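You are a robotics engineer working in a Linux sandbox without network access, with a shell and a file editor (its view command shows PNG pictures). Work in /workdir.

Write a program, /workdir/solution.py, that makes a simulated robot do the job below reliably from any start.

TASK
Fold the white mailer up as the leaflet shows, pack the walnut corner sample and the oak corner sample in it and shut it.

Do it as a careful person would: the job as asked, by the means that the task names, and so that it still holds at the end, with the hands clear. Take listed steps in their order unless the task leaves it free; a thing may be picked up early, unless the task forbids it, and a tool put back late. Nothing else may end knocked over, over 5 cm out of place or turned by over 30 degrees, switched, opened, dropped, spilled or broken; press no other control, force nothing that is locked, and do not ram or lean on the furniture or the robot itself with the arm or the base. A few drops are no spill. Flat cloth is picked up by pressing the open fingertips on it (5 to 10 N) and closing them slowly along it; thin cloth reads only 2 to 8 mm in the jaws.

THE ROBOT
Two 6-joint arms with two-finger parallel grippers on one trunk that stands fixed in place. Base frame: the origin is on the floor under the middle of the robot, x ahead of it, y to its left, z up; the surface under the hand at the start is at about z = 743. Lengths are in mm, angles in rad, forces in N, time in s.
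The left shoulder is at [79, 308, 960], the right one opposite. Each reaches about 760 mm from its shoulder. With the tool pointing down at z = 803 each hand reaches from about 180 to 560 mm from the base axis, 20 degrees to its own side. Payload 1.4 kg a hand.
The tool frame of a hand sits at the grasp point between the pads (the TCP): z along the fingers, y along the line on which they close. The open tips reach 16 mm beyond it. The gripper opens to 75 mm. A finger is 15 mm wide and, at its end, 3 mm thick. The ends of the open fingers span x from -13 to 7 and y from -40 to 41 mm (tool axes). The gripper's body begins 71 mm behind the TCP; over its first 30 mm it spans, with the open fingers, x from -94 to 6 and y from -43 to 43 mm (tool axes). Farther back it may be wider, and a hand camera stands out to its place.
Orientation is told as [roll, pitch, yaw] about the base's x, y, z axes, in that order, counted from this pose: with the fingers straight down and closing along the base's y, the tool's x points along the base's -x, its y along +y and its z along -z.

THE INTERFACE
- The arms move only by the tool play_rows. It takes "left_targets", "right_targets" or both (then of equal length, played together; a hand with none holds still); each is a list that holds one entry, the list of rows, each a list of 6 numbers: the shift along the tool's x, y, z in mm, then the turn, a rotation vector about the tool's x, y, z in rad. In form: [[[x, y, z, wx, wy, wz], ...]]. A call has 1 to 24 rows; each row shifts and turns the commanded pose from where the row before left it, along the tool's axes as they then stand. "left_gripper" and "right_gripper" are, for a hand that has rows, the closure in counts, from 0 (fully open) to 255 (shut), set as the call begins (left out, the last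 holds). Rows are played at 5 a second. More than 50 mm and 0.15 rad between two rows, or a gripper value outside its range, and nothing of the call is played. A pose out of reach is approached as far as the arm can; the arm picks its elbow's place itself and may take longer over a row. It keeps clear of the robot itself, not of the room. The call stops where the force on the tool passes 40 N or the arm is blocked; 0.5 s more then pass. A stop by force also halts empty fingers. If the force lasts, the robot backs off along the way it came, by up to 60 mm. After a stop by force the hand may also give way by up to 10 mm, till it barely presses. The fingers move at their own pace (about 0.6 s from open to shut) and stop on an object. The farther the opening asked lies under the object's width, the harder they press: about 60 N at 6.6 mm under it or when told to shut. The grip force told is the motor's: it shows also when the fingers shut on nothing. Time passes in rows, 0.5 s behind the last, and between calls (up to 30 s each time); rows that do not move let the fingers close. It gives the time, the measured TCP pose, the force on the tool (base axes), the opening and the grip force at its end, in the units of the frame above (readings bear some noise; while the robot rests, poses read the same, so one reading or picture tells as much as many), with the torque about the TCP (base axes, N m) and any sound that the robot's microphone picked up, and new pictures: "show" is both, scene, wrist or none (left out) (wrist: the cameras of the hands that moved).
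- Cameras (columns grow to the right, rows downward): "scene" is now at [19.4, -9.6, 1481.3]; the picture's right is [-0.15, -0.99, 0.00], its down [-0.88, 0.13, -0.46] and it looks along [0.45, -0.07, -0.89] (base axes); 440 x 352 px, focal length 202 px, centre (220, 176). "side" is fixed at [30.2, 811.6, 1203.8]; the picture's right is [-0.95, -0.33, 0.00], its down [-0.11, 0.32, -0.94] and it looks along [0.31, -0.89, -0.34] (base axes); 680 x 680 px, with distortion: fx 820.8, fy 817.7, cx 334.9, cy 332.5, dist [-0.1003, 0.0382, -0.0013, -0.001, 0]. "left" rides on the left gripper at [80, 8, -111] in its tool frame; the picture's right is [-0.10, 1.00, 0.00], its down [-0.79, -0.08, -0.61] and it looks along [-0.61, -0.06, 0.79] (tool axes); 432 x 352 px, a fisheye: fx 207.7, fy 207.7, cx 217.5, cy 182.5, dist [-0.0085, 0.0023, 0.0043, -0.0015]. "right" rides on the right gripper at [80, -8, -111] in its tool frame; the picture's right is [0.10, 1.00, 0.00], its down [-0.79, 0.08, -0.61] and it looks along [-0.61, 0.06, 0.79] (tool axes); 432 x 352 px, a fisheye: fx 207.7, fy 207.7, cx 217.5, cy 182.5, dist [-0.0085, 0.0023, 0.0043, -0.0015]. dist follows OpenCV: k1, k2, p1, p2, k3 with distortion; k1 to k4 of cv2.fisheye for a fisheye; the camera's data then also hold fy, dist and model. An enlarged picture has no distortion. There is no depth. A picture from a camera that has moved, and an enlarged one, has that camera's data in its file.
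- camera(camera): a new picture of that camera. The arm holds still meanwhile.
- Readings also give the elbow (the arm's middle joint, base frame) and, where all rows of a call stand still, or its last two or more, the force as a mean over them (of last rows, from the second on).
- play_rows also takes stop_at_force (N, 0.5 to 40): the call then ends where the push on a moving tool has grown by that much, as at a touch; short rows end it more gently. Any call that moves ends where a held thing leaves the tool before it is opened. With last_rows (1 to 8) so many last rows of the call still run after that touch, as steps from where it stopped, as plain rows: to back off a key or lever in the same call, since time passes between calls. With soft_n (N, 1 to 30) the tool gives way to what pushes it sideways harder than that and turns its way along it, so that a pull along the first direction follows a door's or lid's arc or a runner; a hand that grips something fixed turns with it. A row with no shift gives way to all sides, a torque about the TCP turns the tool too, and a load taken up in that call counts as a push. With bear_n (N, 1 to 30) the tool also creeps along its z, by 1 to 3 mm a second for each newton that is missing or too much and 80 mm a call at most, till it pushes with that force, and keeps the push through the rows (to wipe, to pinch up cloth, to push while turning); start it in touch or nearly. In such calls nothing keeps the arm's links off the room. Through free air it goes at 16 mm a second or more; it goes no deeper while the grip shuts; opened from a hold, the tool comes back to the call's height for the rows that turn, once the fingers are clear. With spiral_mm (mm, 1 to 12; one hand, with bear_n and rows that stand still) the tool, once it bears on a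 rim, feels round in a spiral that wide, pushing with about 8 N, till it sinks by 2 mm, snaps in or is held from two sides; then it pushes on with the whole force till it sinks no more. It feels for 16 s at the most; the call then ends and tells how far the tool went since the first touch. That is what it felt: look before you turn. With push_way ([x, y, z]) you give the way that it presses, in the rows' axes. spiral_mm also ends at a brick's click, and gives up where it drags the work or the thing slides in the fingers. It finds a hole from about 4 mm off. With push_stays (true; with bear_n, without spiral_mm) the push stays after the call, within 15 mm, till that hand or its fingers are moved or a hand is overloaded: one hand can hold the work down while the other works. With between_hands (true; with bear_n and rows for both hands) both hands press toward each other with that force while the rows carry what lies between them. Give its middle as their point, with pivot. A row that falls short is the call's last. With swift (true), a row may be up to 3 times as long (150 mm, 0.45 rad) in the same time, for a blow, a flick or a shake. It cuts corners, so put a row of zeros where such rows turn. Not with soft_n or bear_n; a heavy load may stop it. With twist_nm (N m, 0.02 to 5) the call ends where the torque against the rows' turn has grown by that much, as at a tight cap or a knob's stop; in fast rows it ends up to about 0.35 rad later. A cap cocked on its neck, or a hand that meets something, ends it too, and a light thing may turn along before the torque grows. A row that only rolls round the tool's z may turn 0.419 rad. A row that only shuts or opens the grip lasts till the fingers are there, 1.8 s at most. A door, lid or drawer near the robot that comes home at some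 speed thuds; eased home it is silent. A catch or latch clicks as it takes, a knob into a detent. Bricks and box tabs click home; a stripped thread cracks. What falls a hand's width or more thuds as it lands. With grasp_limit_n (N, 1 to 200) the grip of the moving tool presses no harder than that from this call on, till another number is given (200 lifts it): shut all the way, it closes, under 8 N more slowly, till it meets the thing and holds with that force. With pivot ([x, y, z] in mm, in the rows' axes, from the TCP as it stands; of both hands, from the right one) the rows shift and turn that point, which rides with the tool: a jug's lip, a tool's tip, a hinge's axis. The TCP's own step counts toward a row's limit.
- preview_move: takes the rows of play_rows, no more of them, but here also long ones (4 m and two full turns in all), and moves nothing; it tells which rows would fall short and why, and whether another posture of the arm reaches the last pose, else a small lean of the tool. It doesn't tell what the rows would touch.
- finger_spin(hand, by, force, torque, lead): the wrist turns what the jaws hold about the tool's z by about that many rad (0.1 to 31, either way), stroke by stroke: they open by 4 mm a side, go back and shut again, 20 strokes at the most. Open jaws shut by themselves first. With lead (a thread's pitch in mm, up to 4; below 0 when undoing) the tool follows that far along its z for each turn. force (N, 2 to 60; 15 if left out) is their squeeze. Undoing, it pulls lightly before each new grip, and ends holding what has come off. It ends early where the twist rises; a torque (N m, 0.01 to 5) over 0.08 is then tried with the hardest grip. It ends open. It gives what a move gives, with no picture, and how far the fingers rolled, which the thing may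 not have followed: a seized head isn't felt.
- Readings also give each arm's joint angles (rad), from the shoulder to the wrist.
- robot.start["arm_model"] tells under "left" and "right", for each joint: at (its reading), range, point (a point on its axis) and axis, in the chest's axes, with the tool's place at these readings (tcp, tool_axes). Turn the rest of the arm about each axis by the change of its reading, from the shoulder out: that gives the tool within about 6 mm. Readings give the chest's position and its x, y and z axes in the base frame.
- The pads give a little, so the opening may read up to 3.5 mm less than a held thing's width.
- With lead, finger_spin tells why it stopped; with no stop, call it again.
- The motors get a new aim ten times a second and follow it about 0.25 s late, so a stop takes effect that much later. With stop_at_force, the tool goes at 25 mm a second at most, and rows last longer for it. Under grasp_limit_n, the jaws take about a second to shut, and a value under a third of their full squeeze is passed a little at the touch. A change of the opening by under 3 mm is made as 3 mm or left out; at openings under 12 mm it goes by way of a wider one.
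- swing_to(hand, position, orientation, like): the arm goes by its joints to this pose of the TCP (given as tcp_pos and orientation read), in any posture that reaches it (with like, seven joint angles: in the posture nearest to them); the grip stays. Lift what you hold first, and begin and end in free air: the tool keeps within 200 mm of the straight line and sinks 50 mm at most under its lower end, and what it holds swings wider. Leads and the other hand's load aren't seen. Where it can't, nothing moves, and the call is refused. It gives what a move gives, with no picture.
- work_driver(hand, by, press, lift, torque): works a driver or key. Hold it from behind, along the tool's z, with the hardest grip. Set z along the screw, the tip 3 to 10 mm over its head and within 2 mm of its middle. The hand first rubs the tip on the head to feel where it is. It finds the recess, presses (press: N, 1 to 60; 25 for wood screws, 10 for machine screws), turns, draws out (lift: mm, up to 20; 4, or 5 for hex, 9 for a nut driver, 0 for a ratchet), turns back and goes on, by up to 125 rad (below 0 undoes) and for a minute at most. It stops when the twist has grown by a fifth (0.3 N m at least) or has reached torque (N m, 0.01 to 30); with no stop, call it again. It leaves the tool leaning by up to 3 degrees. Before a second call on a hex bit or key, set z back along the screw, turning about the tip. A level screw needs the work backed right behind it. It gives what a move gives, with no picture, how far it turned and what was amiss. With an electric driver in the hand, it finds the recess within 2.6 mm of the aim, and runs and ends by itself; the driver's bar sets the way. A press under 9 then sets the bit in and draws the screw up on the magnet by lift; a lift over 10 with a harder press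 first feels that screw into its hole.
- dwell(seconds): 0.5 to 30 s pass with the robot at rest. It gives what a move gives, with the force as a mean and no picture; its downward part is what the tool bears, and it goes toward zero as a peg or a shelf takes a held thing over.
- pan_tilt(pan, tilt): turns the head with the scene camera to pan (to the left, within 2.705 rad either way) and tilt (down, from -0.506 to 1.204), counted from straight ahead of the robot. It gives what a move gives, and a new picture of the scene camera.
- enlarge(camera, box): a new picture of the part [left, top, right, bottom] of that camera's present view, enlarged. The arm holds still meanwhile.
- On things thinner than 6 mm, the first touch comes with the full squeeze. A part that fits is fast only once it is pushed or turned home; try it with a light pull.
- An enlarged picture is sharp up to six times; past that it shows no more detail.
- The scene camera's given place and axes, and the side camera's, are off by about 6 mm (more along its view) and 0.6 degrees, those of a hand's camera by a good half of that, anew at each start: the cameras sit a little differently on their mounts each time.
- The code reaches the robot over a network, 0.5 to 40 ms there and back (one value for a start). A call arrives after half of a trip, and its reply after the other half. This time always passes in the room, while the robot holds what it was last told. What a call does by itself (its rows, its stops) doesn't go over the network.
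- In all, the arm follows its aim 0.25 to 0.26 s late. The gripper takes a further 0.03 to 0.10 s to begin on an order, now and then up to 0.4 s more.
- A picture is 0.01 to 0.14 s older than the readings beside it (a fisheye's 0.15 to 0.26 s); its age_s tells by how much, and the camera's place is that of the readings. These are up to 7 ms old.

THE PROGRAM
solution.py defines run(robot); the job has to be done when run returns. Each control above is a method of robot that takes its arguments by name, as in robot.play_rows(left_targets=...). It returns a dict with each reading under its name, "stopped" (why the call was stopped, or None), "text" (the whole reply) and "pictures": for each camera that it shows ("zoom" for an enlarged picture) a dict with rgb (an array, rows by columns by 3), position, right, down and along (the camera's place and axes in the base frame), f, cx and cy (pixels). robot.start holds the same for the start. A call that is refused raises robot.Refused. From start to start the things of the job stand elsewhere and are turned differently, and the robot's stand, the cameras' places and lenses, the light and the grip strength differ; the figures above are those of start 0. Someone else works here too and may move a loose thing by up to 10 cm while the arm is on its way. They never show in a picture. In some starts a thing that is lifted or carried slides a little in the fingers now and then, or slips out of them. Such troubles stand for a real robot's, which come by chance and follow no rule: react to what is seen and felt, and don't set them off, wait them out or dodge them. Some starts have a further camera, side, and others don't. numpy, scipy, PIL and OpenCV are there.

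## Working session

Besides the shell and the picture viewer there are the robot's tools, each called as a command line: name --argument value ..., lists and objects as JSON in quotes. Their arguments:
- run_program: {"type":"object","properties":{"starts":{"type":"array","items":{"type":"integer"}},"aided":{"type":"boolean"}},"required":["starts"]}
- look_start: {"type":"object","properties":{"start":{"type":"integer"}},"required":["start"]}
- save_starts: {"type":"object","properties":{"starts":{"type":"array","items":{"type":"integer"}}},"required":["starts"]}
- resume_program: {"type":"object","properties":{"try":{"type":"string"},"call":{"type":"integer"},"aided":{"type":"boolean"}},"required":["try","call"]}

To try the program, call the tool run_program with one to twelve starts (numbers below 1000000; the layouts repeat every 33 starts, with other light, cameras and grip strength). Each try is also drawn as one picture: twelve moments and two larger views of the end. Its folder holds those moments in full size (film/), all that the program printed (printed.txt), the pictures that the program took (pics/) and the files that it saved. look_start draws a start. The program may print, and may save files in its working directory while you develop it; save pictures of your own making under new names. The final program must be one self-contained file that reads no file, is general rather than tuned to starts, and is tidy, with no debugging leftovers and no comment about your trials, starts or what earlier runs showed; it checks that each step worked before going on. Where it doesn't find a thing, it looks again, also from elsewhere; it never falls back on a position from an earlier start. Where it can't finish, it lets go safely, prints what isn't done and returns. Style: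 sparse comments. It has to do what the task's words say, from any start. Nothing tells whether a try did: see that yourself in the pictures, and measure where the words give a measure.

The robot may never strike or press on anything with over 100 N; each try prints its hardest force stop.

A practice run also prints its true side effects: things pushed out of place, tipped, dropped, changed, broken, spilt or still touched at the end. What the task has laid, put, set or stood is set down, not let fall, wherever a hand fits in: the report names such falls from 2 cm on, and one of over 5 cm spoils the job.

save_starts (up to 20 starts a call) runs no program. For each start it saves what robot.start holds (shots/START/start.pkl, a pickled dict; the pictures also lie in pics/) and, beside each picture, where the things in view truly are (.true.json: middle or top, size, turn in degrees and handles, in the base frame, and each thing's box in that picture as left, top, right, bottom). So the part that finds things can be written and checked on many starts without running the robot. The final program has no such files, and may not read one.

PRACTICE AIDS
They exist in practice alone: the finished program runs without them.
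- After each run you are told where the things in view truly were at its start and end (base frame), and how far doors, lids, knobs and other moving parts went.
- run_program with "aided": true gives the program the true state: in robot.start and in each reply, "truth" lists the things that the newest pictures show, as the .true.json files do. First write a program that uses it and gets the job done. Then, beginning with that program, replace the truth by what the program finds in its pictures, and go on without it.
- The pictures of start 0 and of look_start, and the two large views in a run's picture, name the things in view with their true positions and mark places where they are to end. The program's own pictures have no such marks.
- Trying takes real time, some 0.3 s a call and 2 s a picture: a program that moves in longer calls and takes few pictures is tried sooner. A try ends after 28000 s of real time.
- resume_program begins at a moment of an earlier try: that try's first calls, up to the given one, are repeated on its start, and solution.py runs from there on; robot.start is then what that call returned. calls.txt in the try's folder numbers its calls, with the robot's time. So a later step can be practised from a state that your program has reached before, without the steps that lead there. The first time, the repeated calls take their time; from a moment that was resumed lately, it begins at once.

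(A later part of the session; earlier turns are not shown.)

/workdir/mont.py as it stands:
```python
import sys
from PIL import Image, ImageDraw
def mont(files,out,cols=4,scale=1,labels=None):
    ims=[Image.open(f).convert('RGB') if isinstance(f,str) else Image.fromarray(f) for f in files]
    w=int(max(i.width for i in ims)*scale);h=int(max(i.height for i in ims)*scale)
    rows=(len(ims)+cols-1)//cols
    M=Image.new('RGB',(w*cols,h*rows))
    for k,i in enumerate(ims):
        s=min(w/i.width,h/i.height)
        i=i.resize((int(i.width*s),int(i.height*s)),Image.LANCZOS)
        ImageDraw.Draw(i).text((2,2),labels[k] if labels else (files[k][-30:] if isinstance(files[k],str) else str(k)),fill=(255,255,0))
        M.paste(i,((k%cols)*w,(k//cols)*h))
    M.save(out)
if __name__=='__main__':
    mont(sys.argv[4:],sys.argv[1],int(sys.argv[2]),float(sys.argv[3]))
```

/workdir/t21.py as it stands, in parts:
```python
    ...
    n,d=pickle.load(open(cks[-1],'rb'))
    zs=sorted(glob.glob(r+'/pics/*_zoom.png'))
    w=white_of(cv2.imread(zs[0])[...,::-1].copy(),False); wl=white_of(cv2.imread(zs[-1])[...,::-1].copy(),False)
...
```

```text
truly, at the end (base frame, mm): white mailer middle [394.0, -15.0, 752.0], turned -92.0 degrees; walnut corner sample middle [402.0, 5.0, 763.0], turned 178.0 degrees; white mailer inside top [398.0, -15.0, 753.0], turned -92.0 degrees; oak corner sample middle [395.0, -37.0, 763.0], turned -2.0 degrees; shirt mount middle [443.0, 605.0, 749.0], turned -98.0 degrees; mailer leaflet middle [593.0, -466.0, 883.0], turned -95.0 degrees; white mailer left wall top middle [398.0, 90.0, 815.0], turned to 91.0 degrees (shut 90.0, open 0.0); white mailer left front ear middle [361.0, 92.0, 783.0], turned to 89.6 degrees (shut 90.0, open 0.0);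 white mailer left outer wall middle [398.0, 94.0, 784.0], turned to 89.6 degrees (shut 90.0, open 0.0); white mailer right wall top middle [390.0, -120.0, 815.0], turned to 92.6 degrees (shut 90.0, open 0.0); white mailer left inner wall middle [398.0, 87.0, 784.0], turned to 88.3 degrees (shut 90.0, open 0.0); white mailer left lid wing middle [398.0, 83.0, 789.0], turned to 89.1 degrees (shut 90.0, open 0.0); white mailer right front ear middle [353.0, -118.0, 783.0], turned to 89.6 degrees (shut 90.0, open 0.0); white mailer right outer wall middle [390.0, -123.0, 784.0], turned to 89.6 degrees (shut 90.0, open 0.0); white mailer left back ear middle [434.0, 89.0, 782.0], turned to 89.6 degrees (shut 90.0, open 0.0); white mailer right inner wall middle [390.0, -116.0, 784.0], turned to 86.8 degrees (shut 90.0, open 0.0)
truly, parts that move: white mailer right inner wall turns from 90 (shut) to 0 (open) degrees: -0 at the start, -0.1 to 112.7 on the way, 86.8 at the end; white mailer right wall top turns from 90 (shut) to 0 (open) degrees: -0 at the start, -0 to 99.5 on the way, 92.6 at the end; white mailer right outer wall turns from 90 (shut) to 0 (open) degrees: 0 at the start, -0.1 to 90.4 on the way, 89.6 at the end; white mailer right front ear turns from 90 (shut) to 0 (open) degrees: -0 at the start, -6.7 to 155.4 on the way, 89.6 at the end; white mailer right back ear turns from 90 (shut) to 0 (open) degrees: 0 at the start, -9.1 to 165.4 on the way, 89.6 at the end; white mailer right lid wing turns from 90 (shut) to 0 (open) degrees: 0 at the start, 0 to 172 on the way, 91 at the end; white mailer front wall turns from 90 (shut) to 0 (open) degrees: 0 at the start, 0 to 138.1 on the way, 89.2 at the end; white mailer back wall turns from 90 (shut) to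 0 (open) degrees: 0 at the start, 0 to 91.2 on the way, 90.6 at the end
The mailer is folded up and shut, with both samples in it.
```

```bash
cd /workdir && cmp solution.py final_192.py && echo same; ls runs/192_start496/pics/*_zoom.png | sed 's/.*\///; s/_zoom.png//' | sort -n | tr '\n' ' '; python3 mont.py m.png 6 0.7 $(ls runs/192_start496/pics/*_zoom.png | sort -t/ -k4 -n | tail -24); sed -n 98,108p src/i_job.py; sed -n 46,53p src/g_fold.py; sed -n 80,114p src/g_fold.py
```

```text
same
007 008 009 010 068 069 073 099 100 102 108 127 128 129 130 132 136 155 156 157 158 207 211 226 229 247 249 266 269 277 296 299 316 320 330 343 350 360 363 370 380 383 400 406 414 431 436 448 455 460 468 474 504 507 529 532 545 557 558 559 561 578 580 594 598 609 611 625 629 640 642 658 662 673 675 689 692 704     def bend(self, hand):
        return self.angles[hand + ' top'] + self.angles[hand + ' inner']

    def ears(self, hand):
        return min(self.angles[hand + ' front ear'], self.angles[hand + ' back ear'])

    def loosen_side(self, hand):
        self.pry_side(hand)
        self.angles.update({hand + ' top': 3, hand + ' inner': 18})
        self.rest(hand)

    def reach(self, hand, T, over, opening, within=None):
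        self.travel(hand, T, self.table + over - 16, opening, check=self.check_place)
        if within:
            self.settle(hand, within=within)

    def stroke(self, hand, pose, force, steps, speed=50., **options):
        self.move({hand: [pose(t) for t in steps]}, speed, {hand: self.way([force(t) for t in steps])}, **options)

    def pry(self, hand, panel, edge, flip, side, angle, inward=3.):
        """One finger stands behind the crease; the other takes the flat panel by its edge and tips it up."""
        arm, out = self.arms[hand], outward(panel)
        R = across(out, 3, side, flip)
        pad, edge = outer_pad(R, out, 75), vec(*edge, -2 * HALF)
        arm.point = pad * (1, 0, 1)
        self.reach(hand, self.at(edge + 4 * out + 10 * EZ, R, pad), 60, 75, 1.5)
        self.move({hand: self.at(edge + 4 * out, R, pad)}, 20)
        self.move({}, pushes={hand: -8 * EZ})
        self.move({hand: self.at(edge + 2 * out, R, pad)}, 20, {hand: self.way(-8 * EZ - 2 * out)}, {hand: 67})
        toe, heel = (pad * (1, s * arm.opening / 75, 1) for s in (1, -1))
        for shove in (5, 8):
            LOG('toe', (self.where(hand, toe) - edge) @ out)
            if (self.where(hand, toe) - edge) @ out > 2:
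                self.move({}, pushes={hand: self.way(-7 * EZ - shove * out)})
        arm.point = heel * (1, 0.75, 1)
        self.move({}, pushes={hand: self.way(-19 * EZ - inward * out)})
        self.grip(hand, 35, 8)
        LOG('pry', self.where(hand, toe) - edge, arm.opening, arm.squeeze)
        if arm.opening < 50:
            return
        arm.point, pivot = heel, np.maximum(self.where(hand, heel), (-np.inf, -np.inf, -3))
        self.move({hand: [self.at(pivot, across(out, -t, side, flip), heel) for t in (0, angle / 2, angle)]}, 35)
        LOG('tilted', arm.opening)

    def end_pry(self, hand, panel):
        self.open(hand, 75)
        T = shifted(self.arms[hand].goal, self.way(25 * EZ + 4 * outward(panel)))
        self.move({hand: [T, shifted(T, 25 * EZ)]}, 60, {hand: [NO_PUSH] * 2})

    def pry_side(self, hand):
        s = SIDE[hand]
        self.pry(hand, hand + ' inner', (-10, END_Y * s), -s, 0, 42)
        self.end_pry(hand, hand + ' inner')
```

View /workdir/m.png

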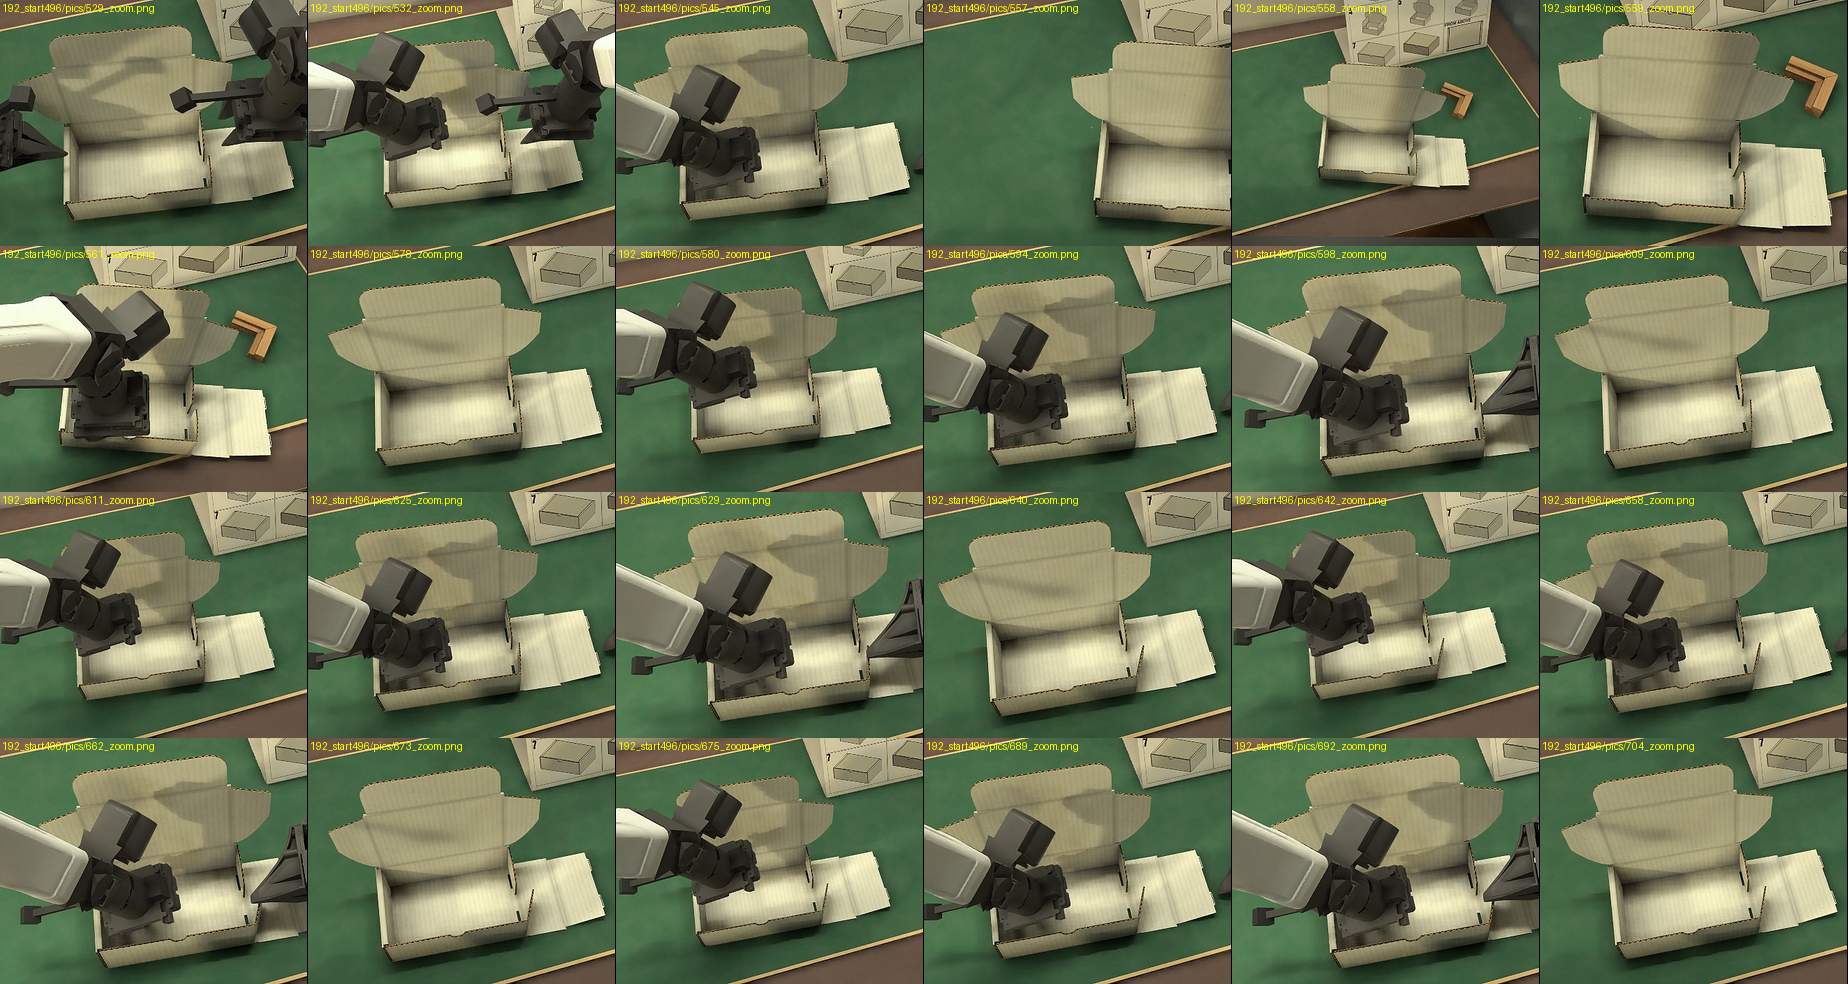

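```bash
cd /workdir && cmp solution.py final_192.py && echo same && wc -l solution.py src/*.py && python3 mont.py m.png 6 0.7 $(for d in runs/192_start*; do ls $d/pics/*_zoom.png | sort -t/ -k4 -n | tail -1; done) && cat src/i_job.py
```

```text
same
  2399 solution.py
   121 src/a_kin.py
    41 src/b_cam.py
    99 src/c_box.py
   183 src/d_see.py
   130 src/d_shape.py
   398 src/e_arm.py
   316 src/f_cell.py
   505 src/g_fold.py
   348 src/h_carry.py
   307 src/i_job.py
  4847 total
class Job(Carrier):
    """The folds in the leaflet's order, each looked at and repeated till it has worked."""

    def attempt(self, act):
        try:
            act()
        except Trouble as trouble:
            LOG('TROUBLE', trouble, [f'{f.name}:{f.lineno}' for f in traceback.extract_tb(trouble.__traceback__)[1:]])
            self.withdraw()

    def until(self, what, done, act, tries=6, look=None, least=0):
        look = look or self.look
        for count in range(tries):
            if count >= least and done():
                return
            STAGE(self, what)
            for _ in range(3):
                if self.strayed():
                    self.attempt(self.bring_back)
                    look()
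            self.attempt(act)
            look()
        if not done():
            raise Trouble(f'could not {what}')

    def strayed(self):
        if self.home is None or self.angles['lid'] > 35 or 25 < self.angles['front'] < 60:
            return False
        D = inverse(self.home) @ self.box
        off = vec(D[0, 3] / 28, D[1, 3] / 40, heading_of(D) / 7)
        return np.linalg.norm(off) > 1 or self.worse_than(self.home) > 3.5

    def worse_than(self, pose):
        return np.sqrt(self.awkwardness(self.box)) - np.sqrt(self.awkwardness(pose))

    def bring_back(self):
        LOG('BACK', (inverse(self.home) @ self.box)[:2, 3], heading_of(inverse(self.home) @ self.box))
        self.withdraw()
        if self.angles['front'] > 45:
            self.drag(self.home)
        else:
            self.slide(self.route(self.home))

    def tune_arms(self):
        for hand in SIDE:
            if not (self.calibrate(hand) or self.find_blank() or self.calibrate(hand)):
                raise Trouble(f'the {hand} hand\'s camera does not show the mailer')

    def set_up(self):
        pose, share = match_blank(self.overview(), self.head, self.table)
        self.middle_y = pose[1, 3] if share > 0.5 else 0.
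        self.rest()
        self.find_blank()
        self.survey()
        self.tune_arms()
        self.look_at_samples()
        self.arrange()

    def look_at_samples(self):
        def standing():
            return [i for i, pose in enumerate(self.samples) if pose[2, 2] < 0.5]

        self.find_samples()
        self.until('lay a sample flat', lambda: not standing(), lambda: self.topple(standing()[0]),
                   3, self.find_samples)

    def arrange(self):
        goal = self.work_place()
        LOG('goal', goal[:2, 3], heading_of(goal), self.awkwardness(goal), self.awkwardness(self.box))

        def well_placed():
            return self.worse_than(goal) < 0.8

        in_place = well_placed()
        route = [self.box] if in_place else self.route(goal)
        kept_clear = self.plan.filled([apply(route[-1], zone) for zone in LOW_ZONES])
        kept_clear |= self.plan.distance(np.max([self.blank_cover(pose) for pose in route], 0)) < 15
        self.until('put the samples aside', lambda: not self.in_the_way(kept_clear), lambda: self.park(kept_clear),
                   8, self.look_at_samples)
        if not in_place:
            self.until('slide the mailer within reach', well_placed, lambda: self.slide(self.route(goal)),
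                       8, self.find_blank)
            self.tune_arms()
        self.home = self.box

    def look_inside(self):
        self.look()
        self.look_at_samples()

    def fill(self):
        self.rest()
        self.look_inside()
        with suppress(Trouble):
            self.until('pack the samples', lambda: all(map(self.in_slot, self.samples)), self.pack, 9, self.look_inside)
        if sum(map(self.in_tray, self.samples)) < 2:
            raise Trouble('could not pack the samples')

    def bend(self, hand):
        return self.angles[hand + ' top'] + self.angles[hand + ' inner']

    def ears(self, hand):
        return min(self.angles[hand + ' front ear'], self.angles[hand + ' back ear'])

    def loosen_side(self, hand):
        self.pry_side(hand)
        self.angles.update({hand + ' top': 3, hand + ' inner': 18})
        self.rest(hand)

    def hold_behind_front(self):
        self.press('right', (30, -50), tool_axes(100, 45, -100), 110, 26)
        self.look()

    def loosen_front(self):
        self.hold_behind_front()
        self.pry_front()
        self.angles['front'] = 10
        self.move({'left': shifted(self.arms['left'].goal, self.way((0, 40, 20)))}, 100)

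    def raise_front(self):
        self.hold_behind_front()
        self.fold_front()
        self.angles['front'] = 80
        self.lift_off('right')

    def loosen_wing(self):
        self.pry_wing()
        self.angles['left wing'] = 12
        self.rest('left')

    def raise_back(self):
        self.stand_by('left')
        if self.angles['back'] > 28:
            self.reach_under_lid()
        else:
            self.hold_base('right')
            self.look()
            self.slip_under_lid()
            self.angles['back'] = 26
            self.loosen_back()
            self.angles['back'] = 42
        self.press('right', (-20, -163), tool_axes(0, 35, -90), 90, 24)
        self.look()
        if self.angles['back'] < 25:
            raise Trouble('the lid was not lifted')
        self.fold_back()
        self.angles['back'] = 78
        self.lift_off('right')

    def flatten_wing(self, hand):
        self.hold_base(OTHER[hand], 14)
        self.look()
        self.straighten_wing(hand)
        self.angles[hand + ' wing'] = -2

    def turn_ears(self, hand):
        self.stand_by(hand)
        self.hold_base(OTHER[hand])
        self.look()
        for wall in ('back', 'front'):
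            if self.angles[f'{hand} {wall} ear'] < 60:
                self.fold_ear(hand, wall)
                self.angles[f'{hand} {wall} ear'] = 75

    def lift_side(self, hand):
        self.arms[hand].point = TIP
        self.reach(hand, self.side_pose(hand, 255, 5, 62), 90, 0, 2)
        self.look()
        self.raise_side(hand, 0)
        self.angles.update({hand + ' outer': 90, hand + ' front ear': 90, hand + ' back ear': 90})

    def is_locked(self, hand):
        """If the seating was cut short, a side that has clicked and does not spring back is locked all the same."""
        rolled = min(self.angles[f'{hand} {part}'] for part in ('outer', 'top', 'inner')) > 75
        if hand not in self.locked and rolled and 'click' in self.heard:
            self.note_locked(hand)
        return hand in self.locked

    def lock_left(self):
        self.stand_by('left')
        self.hold_base('right')
        self.lift_side('left')
        self.move({'left': [self.behind_side('left', t) for t in (70, 50, 35)]}, 60, {'left': NO_PUSH})
        self.angles['left outer'] = 40
        self.lift_off('right', (0, 0, 110))
        self.look()
        self.straddle_ears('right')
        self.clamp_ears('right', 62, 50, 42)
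        self.angles.update(front=84, back=82)
        self.look()
        self.raise_side('left', 35)
        self.clamp_ears('right', 36, 32, 30)
        self.angles.update({'front': 88, 'back': 86, 'left outer': 90})
        self.move({}, pushes={'right': -15 * EZ})
        self.look()
        if min(self.angles['front'], self.angles['back']) < 77:
            raise Trouble('the ears were not drawn together')
        self.straddle_side('left')
        self.roll_side('left')
        self.seat_side('left')
        self.move({}, pushes={'right': -5 * EZ})
        self.lift_off('right', (0, 0, 40))

    def square_right_ears(self):
        self.hold_wall('left', -10, 35, 20)
        self.spread_ears('right')
        self.lift_off('right')
        self.lift_off('left', (0, 0, 20))
        self.angles.update({'right front ear': 88, 'right back ear': 88})

    def lock_right(self):
        self.press('left', (0, 52), tool_axes(-90, 24, 120), 95, 24)
        self.lift_side('right')
        self.look()
        self.straddle_side('right')
        self.roll_side('right')
        self.stand_by('left')
        self.seat_side('right')

    def turn_wing(self, hand):
        other = OTHER[hand]
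        self.stand_by(hand)
        self.back_lid(other)
        self.fold_wing(hand)
        self.free_flap(hand, hand + ' wing')
        self.angles[hand + ' wing'] = 90
        self.lean_on_base(other, 19, 4)
        self.lift_off(other, (0, 0, 85))
        self.stand_by(other)

    def fold_up(self):
        angles = self.angles
        self.look()
        for hand in ('right', 'left'):
            self.until(f'loosen the {hand} side', lambda: self.bend(hand) > 9, lambda: self.loosen_side(hand))
        self.until('loosen the left wing', lambda: angles['left wing'] > 7 or angles['back'] > 10, self.loosen_wing)
        self.until('loosen the front wall', lambda: angles['front'] > 8, self.loosen_front)
        self.until('raise the front wall', lambda: angles['front'] > 68, self.raise_front)
        self.until('raise the back wall', lambda: angles['back'] > 66, self.raise_back)
        self.until('flatten the left wing', lambda: angles['left wing'] < 6, lambda: self.flatten_wing('left'), least=1)
        for hand in SIDE:
            self.until(f'turn the {hand} ears in', lambda: self.ears(hand) > 60, lambda: self.turn_ears(hand))
        self.until('lock the left side', lambda: self.is_locked('left'), self.lock_left, 5)
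        with suppress(Trouble):
            self.until('square the right ears', lambda: self.ears('right') > 79, self.square_right_ears, 2, least=1)
        self.until('lock the right side', lambda: self.is_locked('right'), self.lock_right, 5)
        self.fold_wings(83)

    def fold_wings(self, least):
        for hand in ('right', 'left'):
            self.until(f'fold the {hand} wing', lambda: self.angles[hand + ' wing'] > least,
                       lambda: self.turn_wing(hand))

    def open_lid(self, hand, other):
        self.lead_tuck(hand, -38, 50)
        self.lead_tuck(hand, 0, 40)
        self.open(hand, 40)
        self.move({hand: backed(self.arms[hand].goal, 60)}, 80)
        self.lift_off(other, (0, 20 * SIDE[other], 20))

    def tuck_in(self, hand, other):
        self.fold_tuck(hand)
        self.lift_off(other, (0, 20 * SIDE[other], 20))
        slope = self.angles['lid'] + self.angles['tuck']
        self.look()
        self.angles['tuck'] = slope - self.angles['lid']
        SEE(self, hand, 'alone')
        self.straddle_lid(other)
        self.free_tuck(hand)
        self.shut_lid(other)

    def close_lid(self):
        """A lid that stands ajar is first bent back upright."""
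        ajar = self.angles['lid'] > 15
        if not ajar:
            self.fold_wings(80)
        hand, other = ('left', 'right') if self.box[1, 3] < 15 + 6 * heading_of(self.box) else ('right', 'left')
        self.hold_wall(other, -50 if ajar else -35, 40, 14)
        self.look()
        self.pinch_tuck(hand)
        (self.open_lid if ajar else self.tuck_in)(hand, other)
        self.rest()

    def look_at_lid(self):
        self.look()
        self.look_from_side()

    def shut(self):
        self.until('shut the lid', lambda: self.angles['lid'] > 78, self.close_lid, 7, self.look_at_lid)
        self.rest()
        if min(self.angles['left wing'], self.angles['right wing']) < 45:
            raise Trouble('a wing of the lid is outside the mailer')


def run(robot):
    job = Job(robot)
    steps = {'finding the mailer and the samples and bringing them within reach': job.set_up,
             'folding the mailer up': job.fold_up, 'packing the samples': job.fill, 'shutting the mailer': job.shut}
    for count, step in enumerate(steps.values()):
        try:
            step()
        except (Trouble, robot.Refused, ValueError, IndexError, cv2.error) as trouble:
            job.withdraw()
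            print(f'Stopped: {trouble}. Not done:', '; '.join(list(steps)[count:]))
            return
    print('The mailer is folded up and shut, with both samples in it.')
```

View /workdir/m.png

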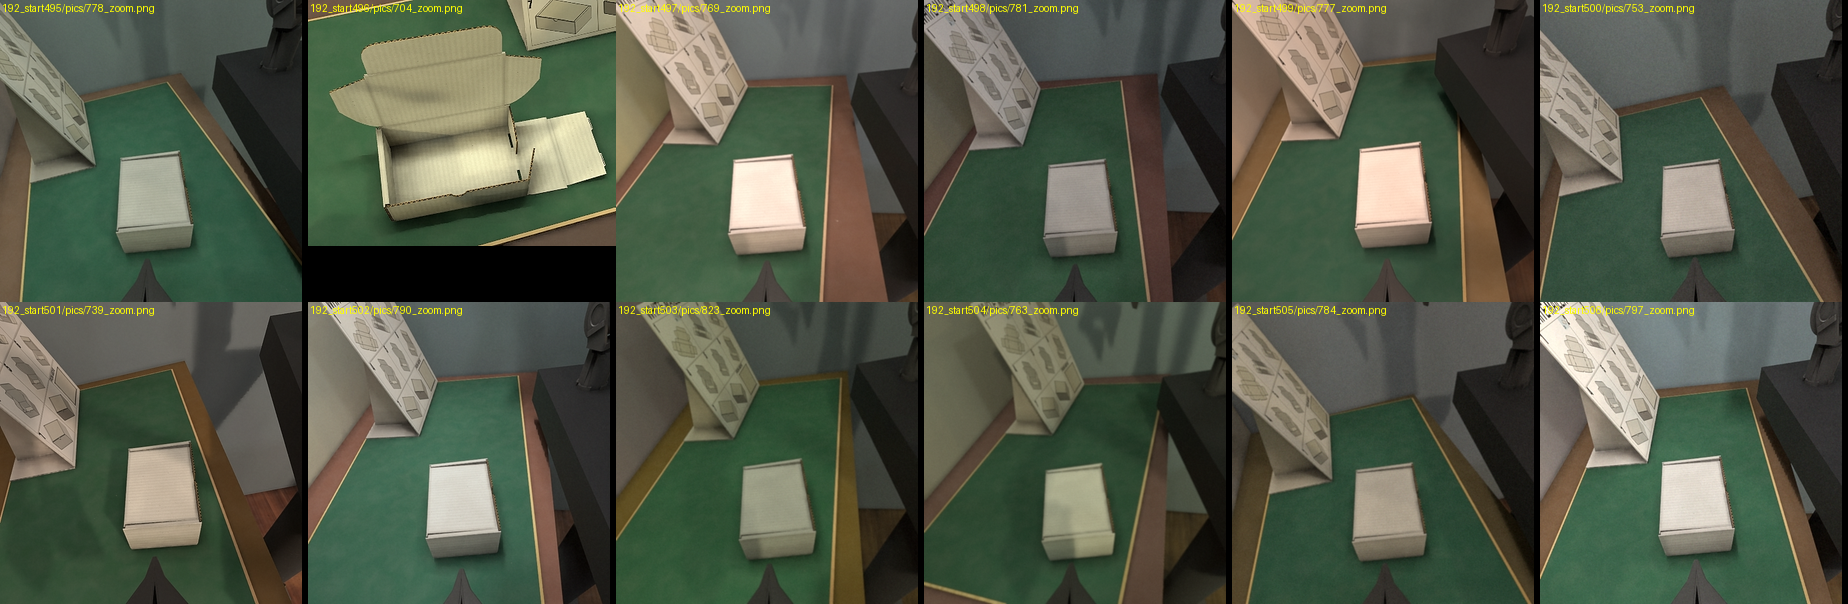

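```bash
cd /workdir && ls runs/192_start496/ && ls runs/192_start496/pics | awk -F_ '$1>=520 && $1<=575' | grep png | tr '\n' ' ' && wc -l runs/192_start496/calls.txt && grep -n -i "stop" runs/192_start496/calls.txt | cut -c1-200 | tail -5; grep -v play_rows runs/192_start496/calls.txt | tail -40 | cut -c1-120
```

```text
calls.txt
film
film.png
pics
printed.txt
solution.py
529_zoom.png 532_zoom.png 545_zoom.png 557_zoom.png 558_zoom.png 559_zoom.png 561_zoom.png 649 runs/192_start496/calls.txt
321 550.2 s enlarge
328 557.0 s enlarge
337 577.1 s enlarge
340 581.9 s enlarge
356 614.4 s enlarge
362 623.4 s enlarge
369 630.2 s enlarge
385 662.2 s enlarge
390 670.3 s enlarge
402 685.4 s enlarge
408 699.2 s enlarge
413 709.8 s enlarge
421 717.5 s enlarge
427 727.6 s enlarge
456 771.1 s enlarge
458 776.8 s enlarge
480 805.0 s enlarge
483 812.5 s enlarge
495 826.7 s enlarge
507 851.7 s enlarge
508 854.0 s enlarge
509 855.1 s enlarge
511 861.0 s enlarge
527 886.2 s enlarge
529 892.9 s enlarge
543 908.8 s enlarge
546 916.9 s enlarge
557 936.7 s enlarge
559 943.3 s enlarge
573 959.3 s enlarge
576 967.4 s enlarge
587 987.2 s enlarge
589 993.8 s enlarge
605 1011.9 s enlarge
608 1020.0 s enlarge
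619 1039.8 s enlarge
621 1046.4 s enlarge
635 1062.3 s enlarge
638 1070.4 s enlarge
649 1090.2 s enlarge
```

```bash
cd /workdir && sed -n 1,330p src/g_fold.py
```

```text
# Rolling a side: angles of its two creases, the fingers' places on the inner and outer wall, push inward and down.
# The upper crease is folded first and fully, else the tabs would hang over their slots.
ROLL = ((3, 18, 13, 36, 3, 1), (20, 25, 12, 33, 6.5, 3), (45, 28, 11, 29, 7, 8), (75, 28, 10, 25, 5, 14),
        (100, 28, 10, 23, 3, 21), (100, 36, 20, 25, 2, 8), (100, 42, 32, 26, 2, 6), (100, 48, 40, 22, 2, 5),
        (92, 58, 50, 14, 1, 3))


def crease_moment(width, angle):
    return width * (0.6 + 0.003 * angle)


def outward(panel):
    return np.cross(EZ, PANELS[panel][2])


def across(out, lean, side, flip):
    """Jaws that close along `out`; the wrist leans by `lean` toward `out` and by `side` toward the camera."""
    heading = deg(np.arctan2(out[1], out[0])) + 90 * flip
    return turn(np.cross(EZ, out) * rad(lean)) @ tool_axes(heading, side, heading + 180)


def backed(T, by):
    return T @ frame(None, (0, 0, -by))


def outer_pad(R, out, opening):
    """The lowest corner of the pad that lies toward `out`, in the tool's axes."""
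    return vec(np.clip(-40 * R[2, 0], -6, 6), opening / 2 * np.sign(R[:, 1] @ out), 16)


class Folder(Bench):
    """The single folds. Places and directions are in the axes of the mailer's base."""

    def spot(self, panel, point, angles=None):
        return apply(panel_frames(np.eye(4), {**self.angles, **(angles or {})})[panel], point)

    def at(self, place, R, point=TIP):
        return self.box @ frame(R, vec(*place) - R @ point)

    def way(self, direction):
        return np.asarray(direction, float) @ self.box[:3, :3].T

    def where(self, hand, point=TIP):
        return apply(inverse(self.box) @ self.arms[hand].pose, point)

    def reach(self, hand, T, over, opening, within=None):
        self.travel(hand, T, self.table + over - 16, opening, check=self.check_place)
        if within:
            self.settle(hand, within=within)

    def stroke(self, hand, pose, force, steps, speed=50., **options):
        self.move({hand: [pose(t) for t in steps]}, speed, {hand: self.way([force(t) for t in steps])}, **options)

    def press(self, hand, place, R, over, force=20.):
        self.arms[hand].point = TIP
        T = self.at((*place, 0)[:3], R)
        if not self.arms[hand].push.any() or span(T, self.arms[hand].goal) > 10:
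            self.reach(hand, shifted(T, 14 * EZ), over, 0, 2)
            self.move({hand: shifted(T, EZ)}, 20)
        self.move({}, pushes={hand: -force * EZ})

    def hold_base(self, hand, force=20.):
        s = SIDE[hand]
        self.press(hand, (-8, 52 * s), tool_axes(-90 * s, 24, 112 * s), 120, force)

    def hold_wall(self, hand, x, lean, force):
        s = SIDE[hand]
        self.press(hand, (x, 101 * s, 65), tool_axes(90 * s, lean, 90 * s), 80, force)
        if self.miss(hand) > 14:
            raise Trouble('the fingers slid off the side wall')

    def lift_off(self, hand, by=(0, 0, 60)):
        self.move({}, pushes={hand: NO_PUSH})
        self.move({hand: shifted(self.arms[hand].goal, self.way(by))}, 100)

    def stand_by(self, hand):
        s = SIDE[hand]
        self.travel(hand, self.at((-30, 230 * s, 130), tool_axes(-90 * s, 22, 90 * s)), self.table + 95)

    def pry(self, hand, panel, edge, flip, side, angle, inward=3.):
        """One finger stands behind the crease; the other takes the flat panel by its edge and tips it up."""
        arm, out = self.arms[hand], outward(panel)
        R = across(out, 3, side, flip)
        pad, edge = outer_pad(R, out, 75), vec(*edge, -2 * HALF)
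        arm.point = pad * (1, 0, 1)
        self.reach(hand, self.at(edge + 4 * out + 10 * EZ, R, pad), 60, 75, 1.5)
        self.move({hand: self.at(edge + 4 * out, R, pad)}, 20)
        self.move({}, pushes={hand: -8 * EZ})
        self.move({hand: self.at(edge + 2 * out, R, pad)}, 20, {hand: self.way(-8 * EZ - 2 * out)}, {hand: 67})
        toe, heel = (pad * (1, s * arm.opening / 75, 1) for s in (1, -1))
        for shove in (5, 8):
            LOG('toe', (self.where(hand, toe) - edge) @ out)
            if (self.where(hand, toe) - edge) @ out > 2:
                self.move({}, pushes={hand: self.way(-7 * EZ - shove * out)})
        arm.point = heel * (1, 0.75, 1)
        self.move({}, pushes={hand: self.way(-19 * EZ - inward * out)})
        self.grip(hand, 35, 8)
        LOG('pry', self.where(hand, toe) - edge, arm.opening, arm.squeeze)
        if arm.opening < 50:
            return
        arm.point, pivot = heel, np.maximum(self.where(hand, heel), (-np.inf, -np.inf, -3))
        self.move({hand: [self.at(pivot, across(out, -t, side, flip), heel) for t in (0, angle / 2, angle)]}, 35)
        LOG('tilted', arm.opening)

    def end_pry(self, hand, panel):
        self.open(hand, 75)
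        T = shifted(self.arms[hand].goal, self.way(25 * EZ + 4 * outward(panel)))
        self.move({hand: [T, shifted(T, 25 * EZ)]}, 60, {hand: [NO_PUSH] * 2})

    def pry_side(self, hand):
        s = SIDE[hand]
        self.pry(hand, hand + ' inner', (-10, END_Y * s), -s, 0, 42)
        self.end_pry(hand, hand + ' inner')

    def pry_front(self):
        self.pry('left', 'front', (-129.7, 50), 1, 20, 36, 9)
        self.end_pry('left', 'front')

    def fold_front(self):
        """A pad lifts the loosened wall by its edge and bends it far over, since it springs back."""
        arm, edge, begin = self.arms['left'], vec(-129.7, 62, -HALF), self.angles['front']

        def pose(t, off=0.):
            place = (self.spot('front', edge, {'front': t}) - 13 * EZ if t < 85 else
                     self.spot('front', edge + 13 * EX, {'front': t}))
            R = across(-EX, np.interp(t, (30, 60, 90, 150), (6, 12, 4, -8)), 18, 1)
            return self.at((place[0] - off, place[1], max(place[2], 0.5)), R, arm.point)

        def force(t):
            ahead = np.interp(t, (10, 30, 60, 85, 140), (9, 7.5, 5, 3.8, 2.5))
            return vec(ahead, 0, np.interp(t, (30, 90, 140), (1, 0, -4)))

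        R = across(-EX, 0, 18, 1)
        arm.point = outer_pad(R, -EX, 64)
        self.reach('left', shifted(pose(begin, 8), 20 * EZ), 70, 64, 2)
        self.move({'left': [pose(begin, 8), pose(begin, -1)]}, 25)
        self.move({}, pushes={'left': self.way(force(begin))})
        self.stroke('left', pose, force, np.linspace(begin, max(begin, 75), 8)[1:], 40)
        SEE(self, 'left', 75)
        arm.point = outer_pad(R, -EX, 25)
        self.stroke('left', pose, force, (84, 92, 100, 110, 120, 130, 140, 148), 40, openings={'left': 25})
        SEE(self, 'left', 'front peak')
        self.robot.dwell(seconds=10)
        self.stroke('left', pose, lambda t: force(t) * (t - 90) / 70, (135, 120, 105, 95), 40)
        self.move({'left': [pose(85), pose(72), pose(65, 6)]}, 15, {'left': [NO_PUSH] * 3})
        self.lift_off('left')

    def pin(self, t, y=None, off=0.):
        """The shut left fingers, lying under the lid while the back wall stands at t."""
        def by(angles, values):
            return np.interp(t, angles, values)
        point = (by((30, 70), (186, 172)), y or by((10, 28), (128, 84)), by((28, 80), (-22, -3)) - off)
        R = tool_axes(by((28, 90), (23, -5)), by((10, 28, 50, 130), (57, 80, 78, 70)), by((28, 90), (113, 85)))
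        return self.at(self.spot('back', point, {'back': t}), R, vec(6, 0, 16))

    def pry_wing(self):
        self.pry('left', 'left wing', (205, 151.3), -1, 22, 29)
        self.end_pry('left', 'left wing')

    def slip_under_lid(self):
        """The left fingers get under the lid by way of the loosened wing."""
        self.arms['left'].point = vec(6, 0, 16)
        self.reach('left', self.pin(11, 175), 120, 0, 3)
        self.move({'left': [self.pin(11, 168), self.pin(11, 135)]}, 40, {'left': self.way([(0, 0, -3), (0, -2, -3)])})
        SEE(self, 'left', 'under')
        self.move({'left': [self.pin(17, 130), self.pin(22, 110), self.pin(26)]}, 50,
                  {'left': self.way([(0, 0, 1), (0, -3, 1.5), (0, -3, 1.5)])})
        SEE(self, 'left', 'taken')

    def reach_under_lid(self):
        t = self.angles['back']
        self.arms['left'].point = vec(6, 0, 16)
        self.reach('left', self.pin(t, 190, 8), 0, 0, 3)
        self.move({'left': [self.pin(t, 84, 8), self.pin(t)]}, 60)

    def push_back(self, end):
        begin = self.angles['back']

        def force(t):
            return vec(-np.sin(rad(t)), 0, np.cos(rad(t))) * np.interp(t - begin, (0, 30), (1, 2.4))
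        self.stroke('left', self.pin, force, np.linspace(begin, end, 10)[1:])
        SEE(self, 'left', 'back peak')

    def loosen_back(self):
        self.push_back(88)
        self.move({'left': [self.pin(t) for t in (70, 55, 42)]}, 80, {'left': NO_PUSH})
        self.lift_off('right')

    def fold_back(self):
        self.push_back(146)
        self.robot.dwell(seconds=10)
        self.move({'left': [self.pin(t) for t in (130, 115, 100, 88)]}, 40, {'left': NO_PUSH})
        self.move({'left': [self.pin(80), self.pin(70)]}, 12)
        self.move({'left': [self.pin(62, 84, 10), self.pin(62, 190, 10)]}, 100)

    def pinch_pose(self, hand, panel, point, lean, angles, flip=1):
        """The jaws on both faces of a flap of the raised lid, coming from the side."""
        s, self.arms[hand].point = SIDE[hand], TIP
        R = turn(EY * np.pi / 2) @ tool_axes(-90 * s * flip, lean, 90 * s)
        return panel_frames(self.box, {**self.angles, **angles})[panel] @ frame(R, vec(*point, 0) - R @ TIP)

    def pinch(self, hand, T, opening, force):
        self.reach(hand, backed(T, 60), 0, opening)
        self.move({hand: T}, 60)
        self.settle(hand, within=3)
        self.grip(hand, 0, force)

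    def straighten_wing(self, hand):
        """A wing that leans inward would catch the side wall."""
        panel = hand + ' wing'
        bent, back, flat = (self.pinch_pose(hand, panel, (205, 122 * SIDE[hand]), 60, {panel: t})
                            for t in (self.angles[panel], -17, -4))
        self.pinch(hand, bent, 60, 6)
        self.move({hand: back}, 40)
        SEE(self, hand, 'wing back', (50, 0, 130))
        self.move({hand: flat}, 40, openings={hand: 40})
        self.move({hand: backed(flat, 60)}, 80)

    def fold_ear(self, hand, wall):
        s, name, arm = SIDE[hand], f'{hand} {wall} ear', self.arms[hand]
        arm.point = vec(-7, 0, 16)

        def pose(t, off=0.):
            place = self.spot(name, (96 if wall == 'back' else -96, 155 * s, -4 - off), {name: t})
            toward = np.interp(t, (0, 40), (108, 132)) if wall == 'back' else 95
            R = tool_axes(-(71 + toward / 4) * s, np.interp(t, (20, 80), (55, 44)), toward * s)
            return self.at(place, R, arm.point)

        def force(t):
            return panel_frames(np.eye(4), {**self.angles, name: t})[name][:3, 2] * crease_moment(57, t) / 50

        begin = self.angles.get(name, 0)
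        self.reach(hand, shifted(pose(begin, 16), self.way((0, 25 * s, 50))), 130, 0)
        self.move({hand: pose(begin, 16)}, 80)
        self.stroke(hand, pose, force, [*np.linspace(begin, 150, 10), 135, 115, 100])
        self.move({hand: [pose(85), pose(70)]}, 15, {hand: [NO_PUSH] * 2})
        self.move({hand: shifted(pose(70, 10), 70 * EZ)}, 100)

    def ear_jaws(self, hand, x, y, z):
        self.arms[hand].point = vec(-22, 0, -6)
        return self.at((x, y * SIDE[hand], z), tool_axes(90 * SIDE[hand], 52, 90 * SIDE[hand]), self.arms[hand].point)

    def straddle_ears(self, hand):
        s = SIDE[hand]
        corners = np.array([self.spot(f'{hand} {wall} ear', (x, 150 * s, 0))
                            for wall, x in (('front', -121), ('back', 121))])
        x, y, z = corners[:, 0].mean() + 2, s * corners[:, 1].mean(), corners[:, 2].max()
        self.reach(hand, self.ear_jaws(hand, x, y, z + 14), 130, 75, 2.5)
        self.move({hand: self.ear_jaws(hand, x, y, z - 3)}, 20, {hand: -3 * EZ})
        SEE(self, hand, 'on')

    def clamp_ears(self, hand, *openings):
        """The jaws draw the two ears of one side together and down, which holds both walls upright."""
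        for opening in openings:
            y = np.interp(opening, (30, 32, 62), (86, 92, 112))
            T = self.ear_jaws(hand, max(0, opening - 50) / 4, y, 42 + opening / 3)
            self.move({hand: T}, 20, {hand: -8 * EZ}, {hand: opening})
            SEE(self, hand, opening, (20, 0, 30))

    def side_pose(self, hand, y, z, lean, point=TIP):
        s = SIDE[hand]
        return self.at((-18, s * y, z), across(s * EY, lean, np.interp(lean, (20, 50, 75), (20, 16, 8)), -s), point)

    def behind_side(self, hand, t):
        radius, a = np.interp(t, (0, 15, 80), (88, 50, 54)), rad(t)
        return self.side_pose(hand, WALL_Y + radius * np.cos(a) + 3 * np.sin(a),
                              max(4, radius * np.sin(a) - 6 * np.cos(a)), np.interp(t, (10, 40), (62, 78)))

    def raise_side(self, hand, begin):
        def force(t):
            return vec(0, -SIDE[hand] * 2.5, 1.5 * np.cos(rad(t))) * min(1, (t - begin) / 15)
        self.stroke(hand, lambda t: self.behind_side(hand, t), force, np.linspace(begin, 90, 7), 35)
        SEE(self, hand, 'raised', (0, 100 * SIDE[hand], 50))

    def side_jaws(self, hand, top, inner, along, height):
        s, angles = SIDE[hand], {hand + ' outer': 90, hand + ' top': top, hand + ' inner': inner}
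        tips = (self.spot(hand + ' inner', (0, s * (INNER_Y + along), -HALF), angles),
                vec(0, s * (WALL_Y + HALF), height))
        between, middle = tips[0] - tips[1], np.mean(tips, 0)
        lean = deg(np.arctan2(between[2], -s * between[1]))
        z = middle[2] + self.roll_offset[hand] * (top < 90)
        return self.side_pose(hand, s * middle[1], z, lean), np.linalg.norm(between)

    def straddle_side(self, hand):
        if self.angles[hand + ' outer'] < 55:
            raise Trouble('the side was not lifted')
        T, opening = self.side_jaws(hand, *ROLL[0][:4])
        self.move({hand: shifted(T, self.way(12 * SIDE[hand] * EY))}, 40, {hand: NO_PUSH})
        self.open(hand, opening)

    def roll_side(self, hand, rows=ROLL):
        """One finger stays on the outer wall; the other wipes the inner wall over and down."""
        for *shape, inward, down in rows:
            T, opening = self.side_jaws(hand, *shape)
            self.move({hand: T}, 35, {hand: self.way((0, -SIDE[hand] * inward, -down))}, {hand: opening},
                      grasp_limit_n=20)
            SEE(self, hand, f'{shape[:2]}', (0, 100 * SIDE[hand], 50))
            if rows is ROLL and self.miss(hand) > (16 if shape[0] < 50 else 23):
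                # A stroke that is too high folds the wrong crease for good, so it begins low.
                self.roll_offset[hand] = min(self.roll_offset[hand] + 2.5, 4)
                self.move({hand: backed(T, 35)}, 40, {hand: NO_PUSH})
                raise Trouble('the fingers slid off the side')

    def squeeze_side(self, hand):
        """The tabs scrape over the base; tilting the shut jaws clicks them into the slots, and once more seats them."""
        out, other = self.way((0, SIDE[hand], 0)), self.arms[OTHER[hand]]
        hold, opening = other.push, other.opening
        self.move({hand: self.side_pose(hand, 97, 13, -8)}, 20, {hand: 2 * out}, {hand: 34})
        for count, lean in enumerate((-15, -22, -22)):
            clicked = 'click' in self.heard or DRY
            if count == 2 and not clicked:
                return False
            self.move({hand: self.side_pose(hand, 103, 14, -3)}, 20, {hand: 3 * out}, {hand: 0}, grasp_limit_n=200)
            SIDES(self, hand, 'squeezed')
            self.move({}, pushes={other.hand: hold / 4}, openings={other.hand: opening + 5})
            with suppress(Trouble):
                self.move({hand: self.side_pose(hand, 105, 50, lean, vec(-13, 0, -18))}, 20, {hand: 0.8 * lean * EZ})
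            SIDES(self, hand, 'tilted')
            self.move({}, pushes={hand: -5 * EZ, other.hand: hold}, openings={other.hand: opening})
            self.move({hand: self.side_pose(hand, 105, 20, 0)}, 40, {hand: NO_PUSH}, {hand: 45})
            SIDES(self, hand, 'open')
            if clicked:
                return True

    def note_locked(self, hand):
        self.locked.add(hand)
        self.angles.update(dict.fromkeys(self.locked_creases(), 90), front=89.5, back=89.5)

    def seat_side(self, hand):
        self.heard = ''
```

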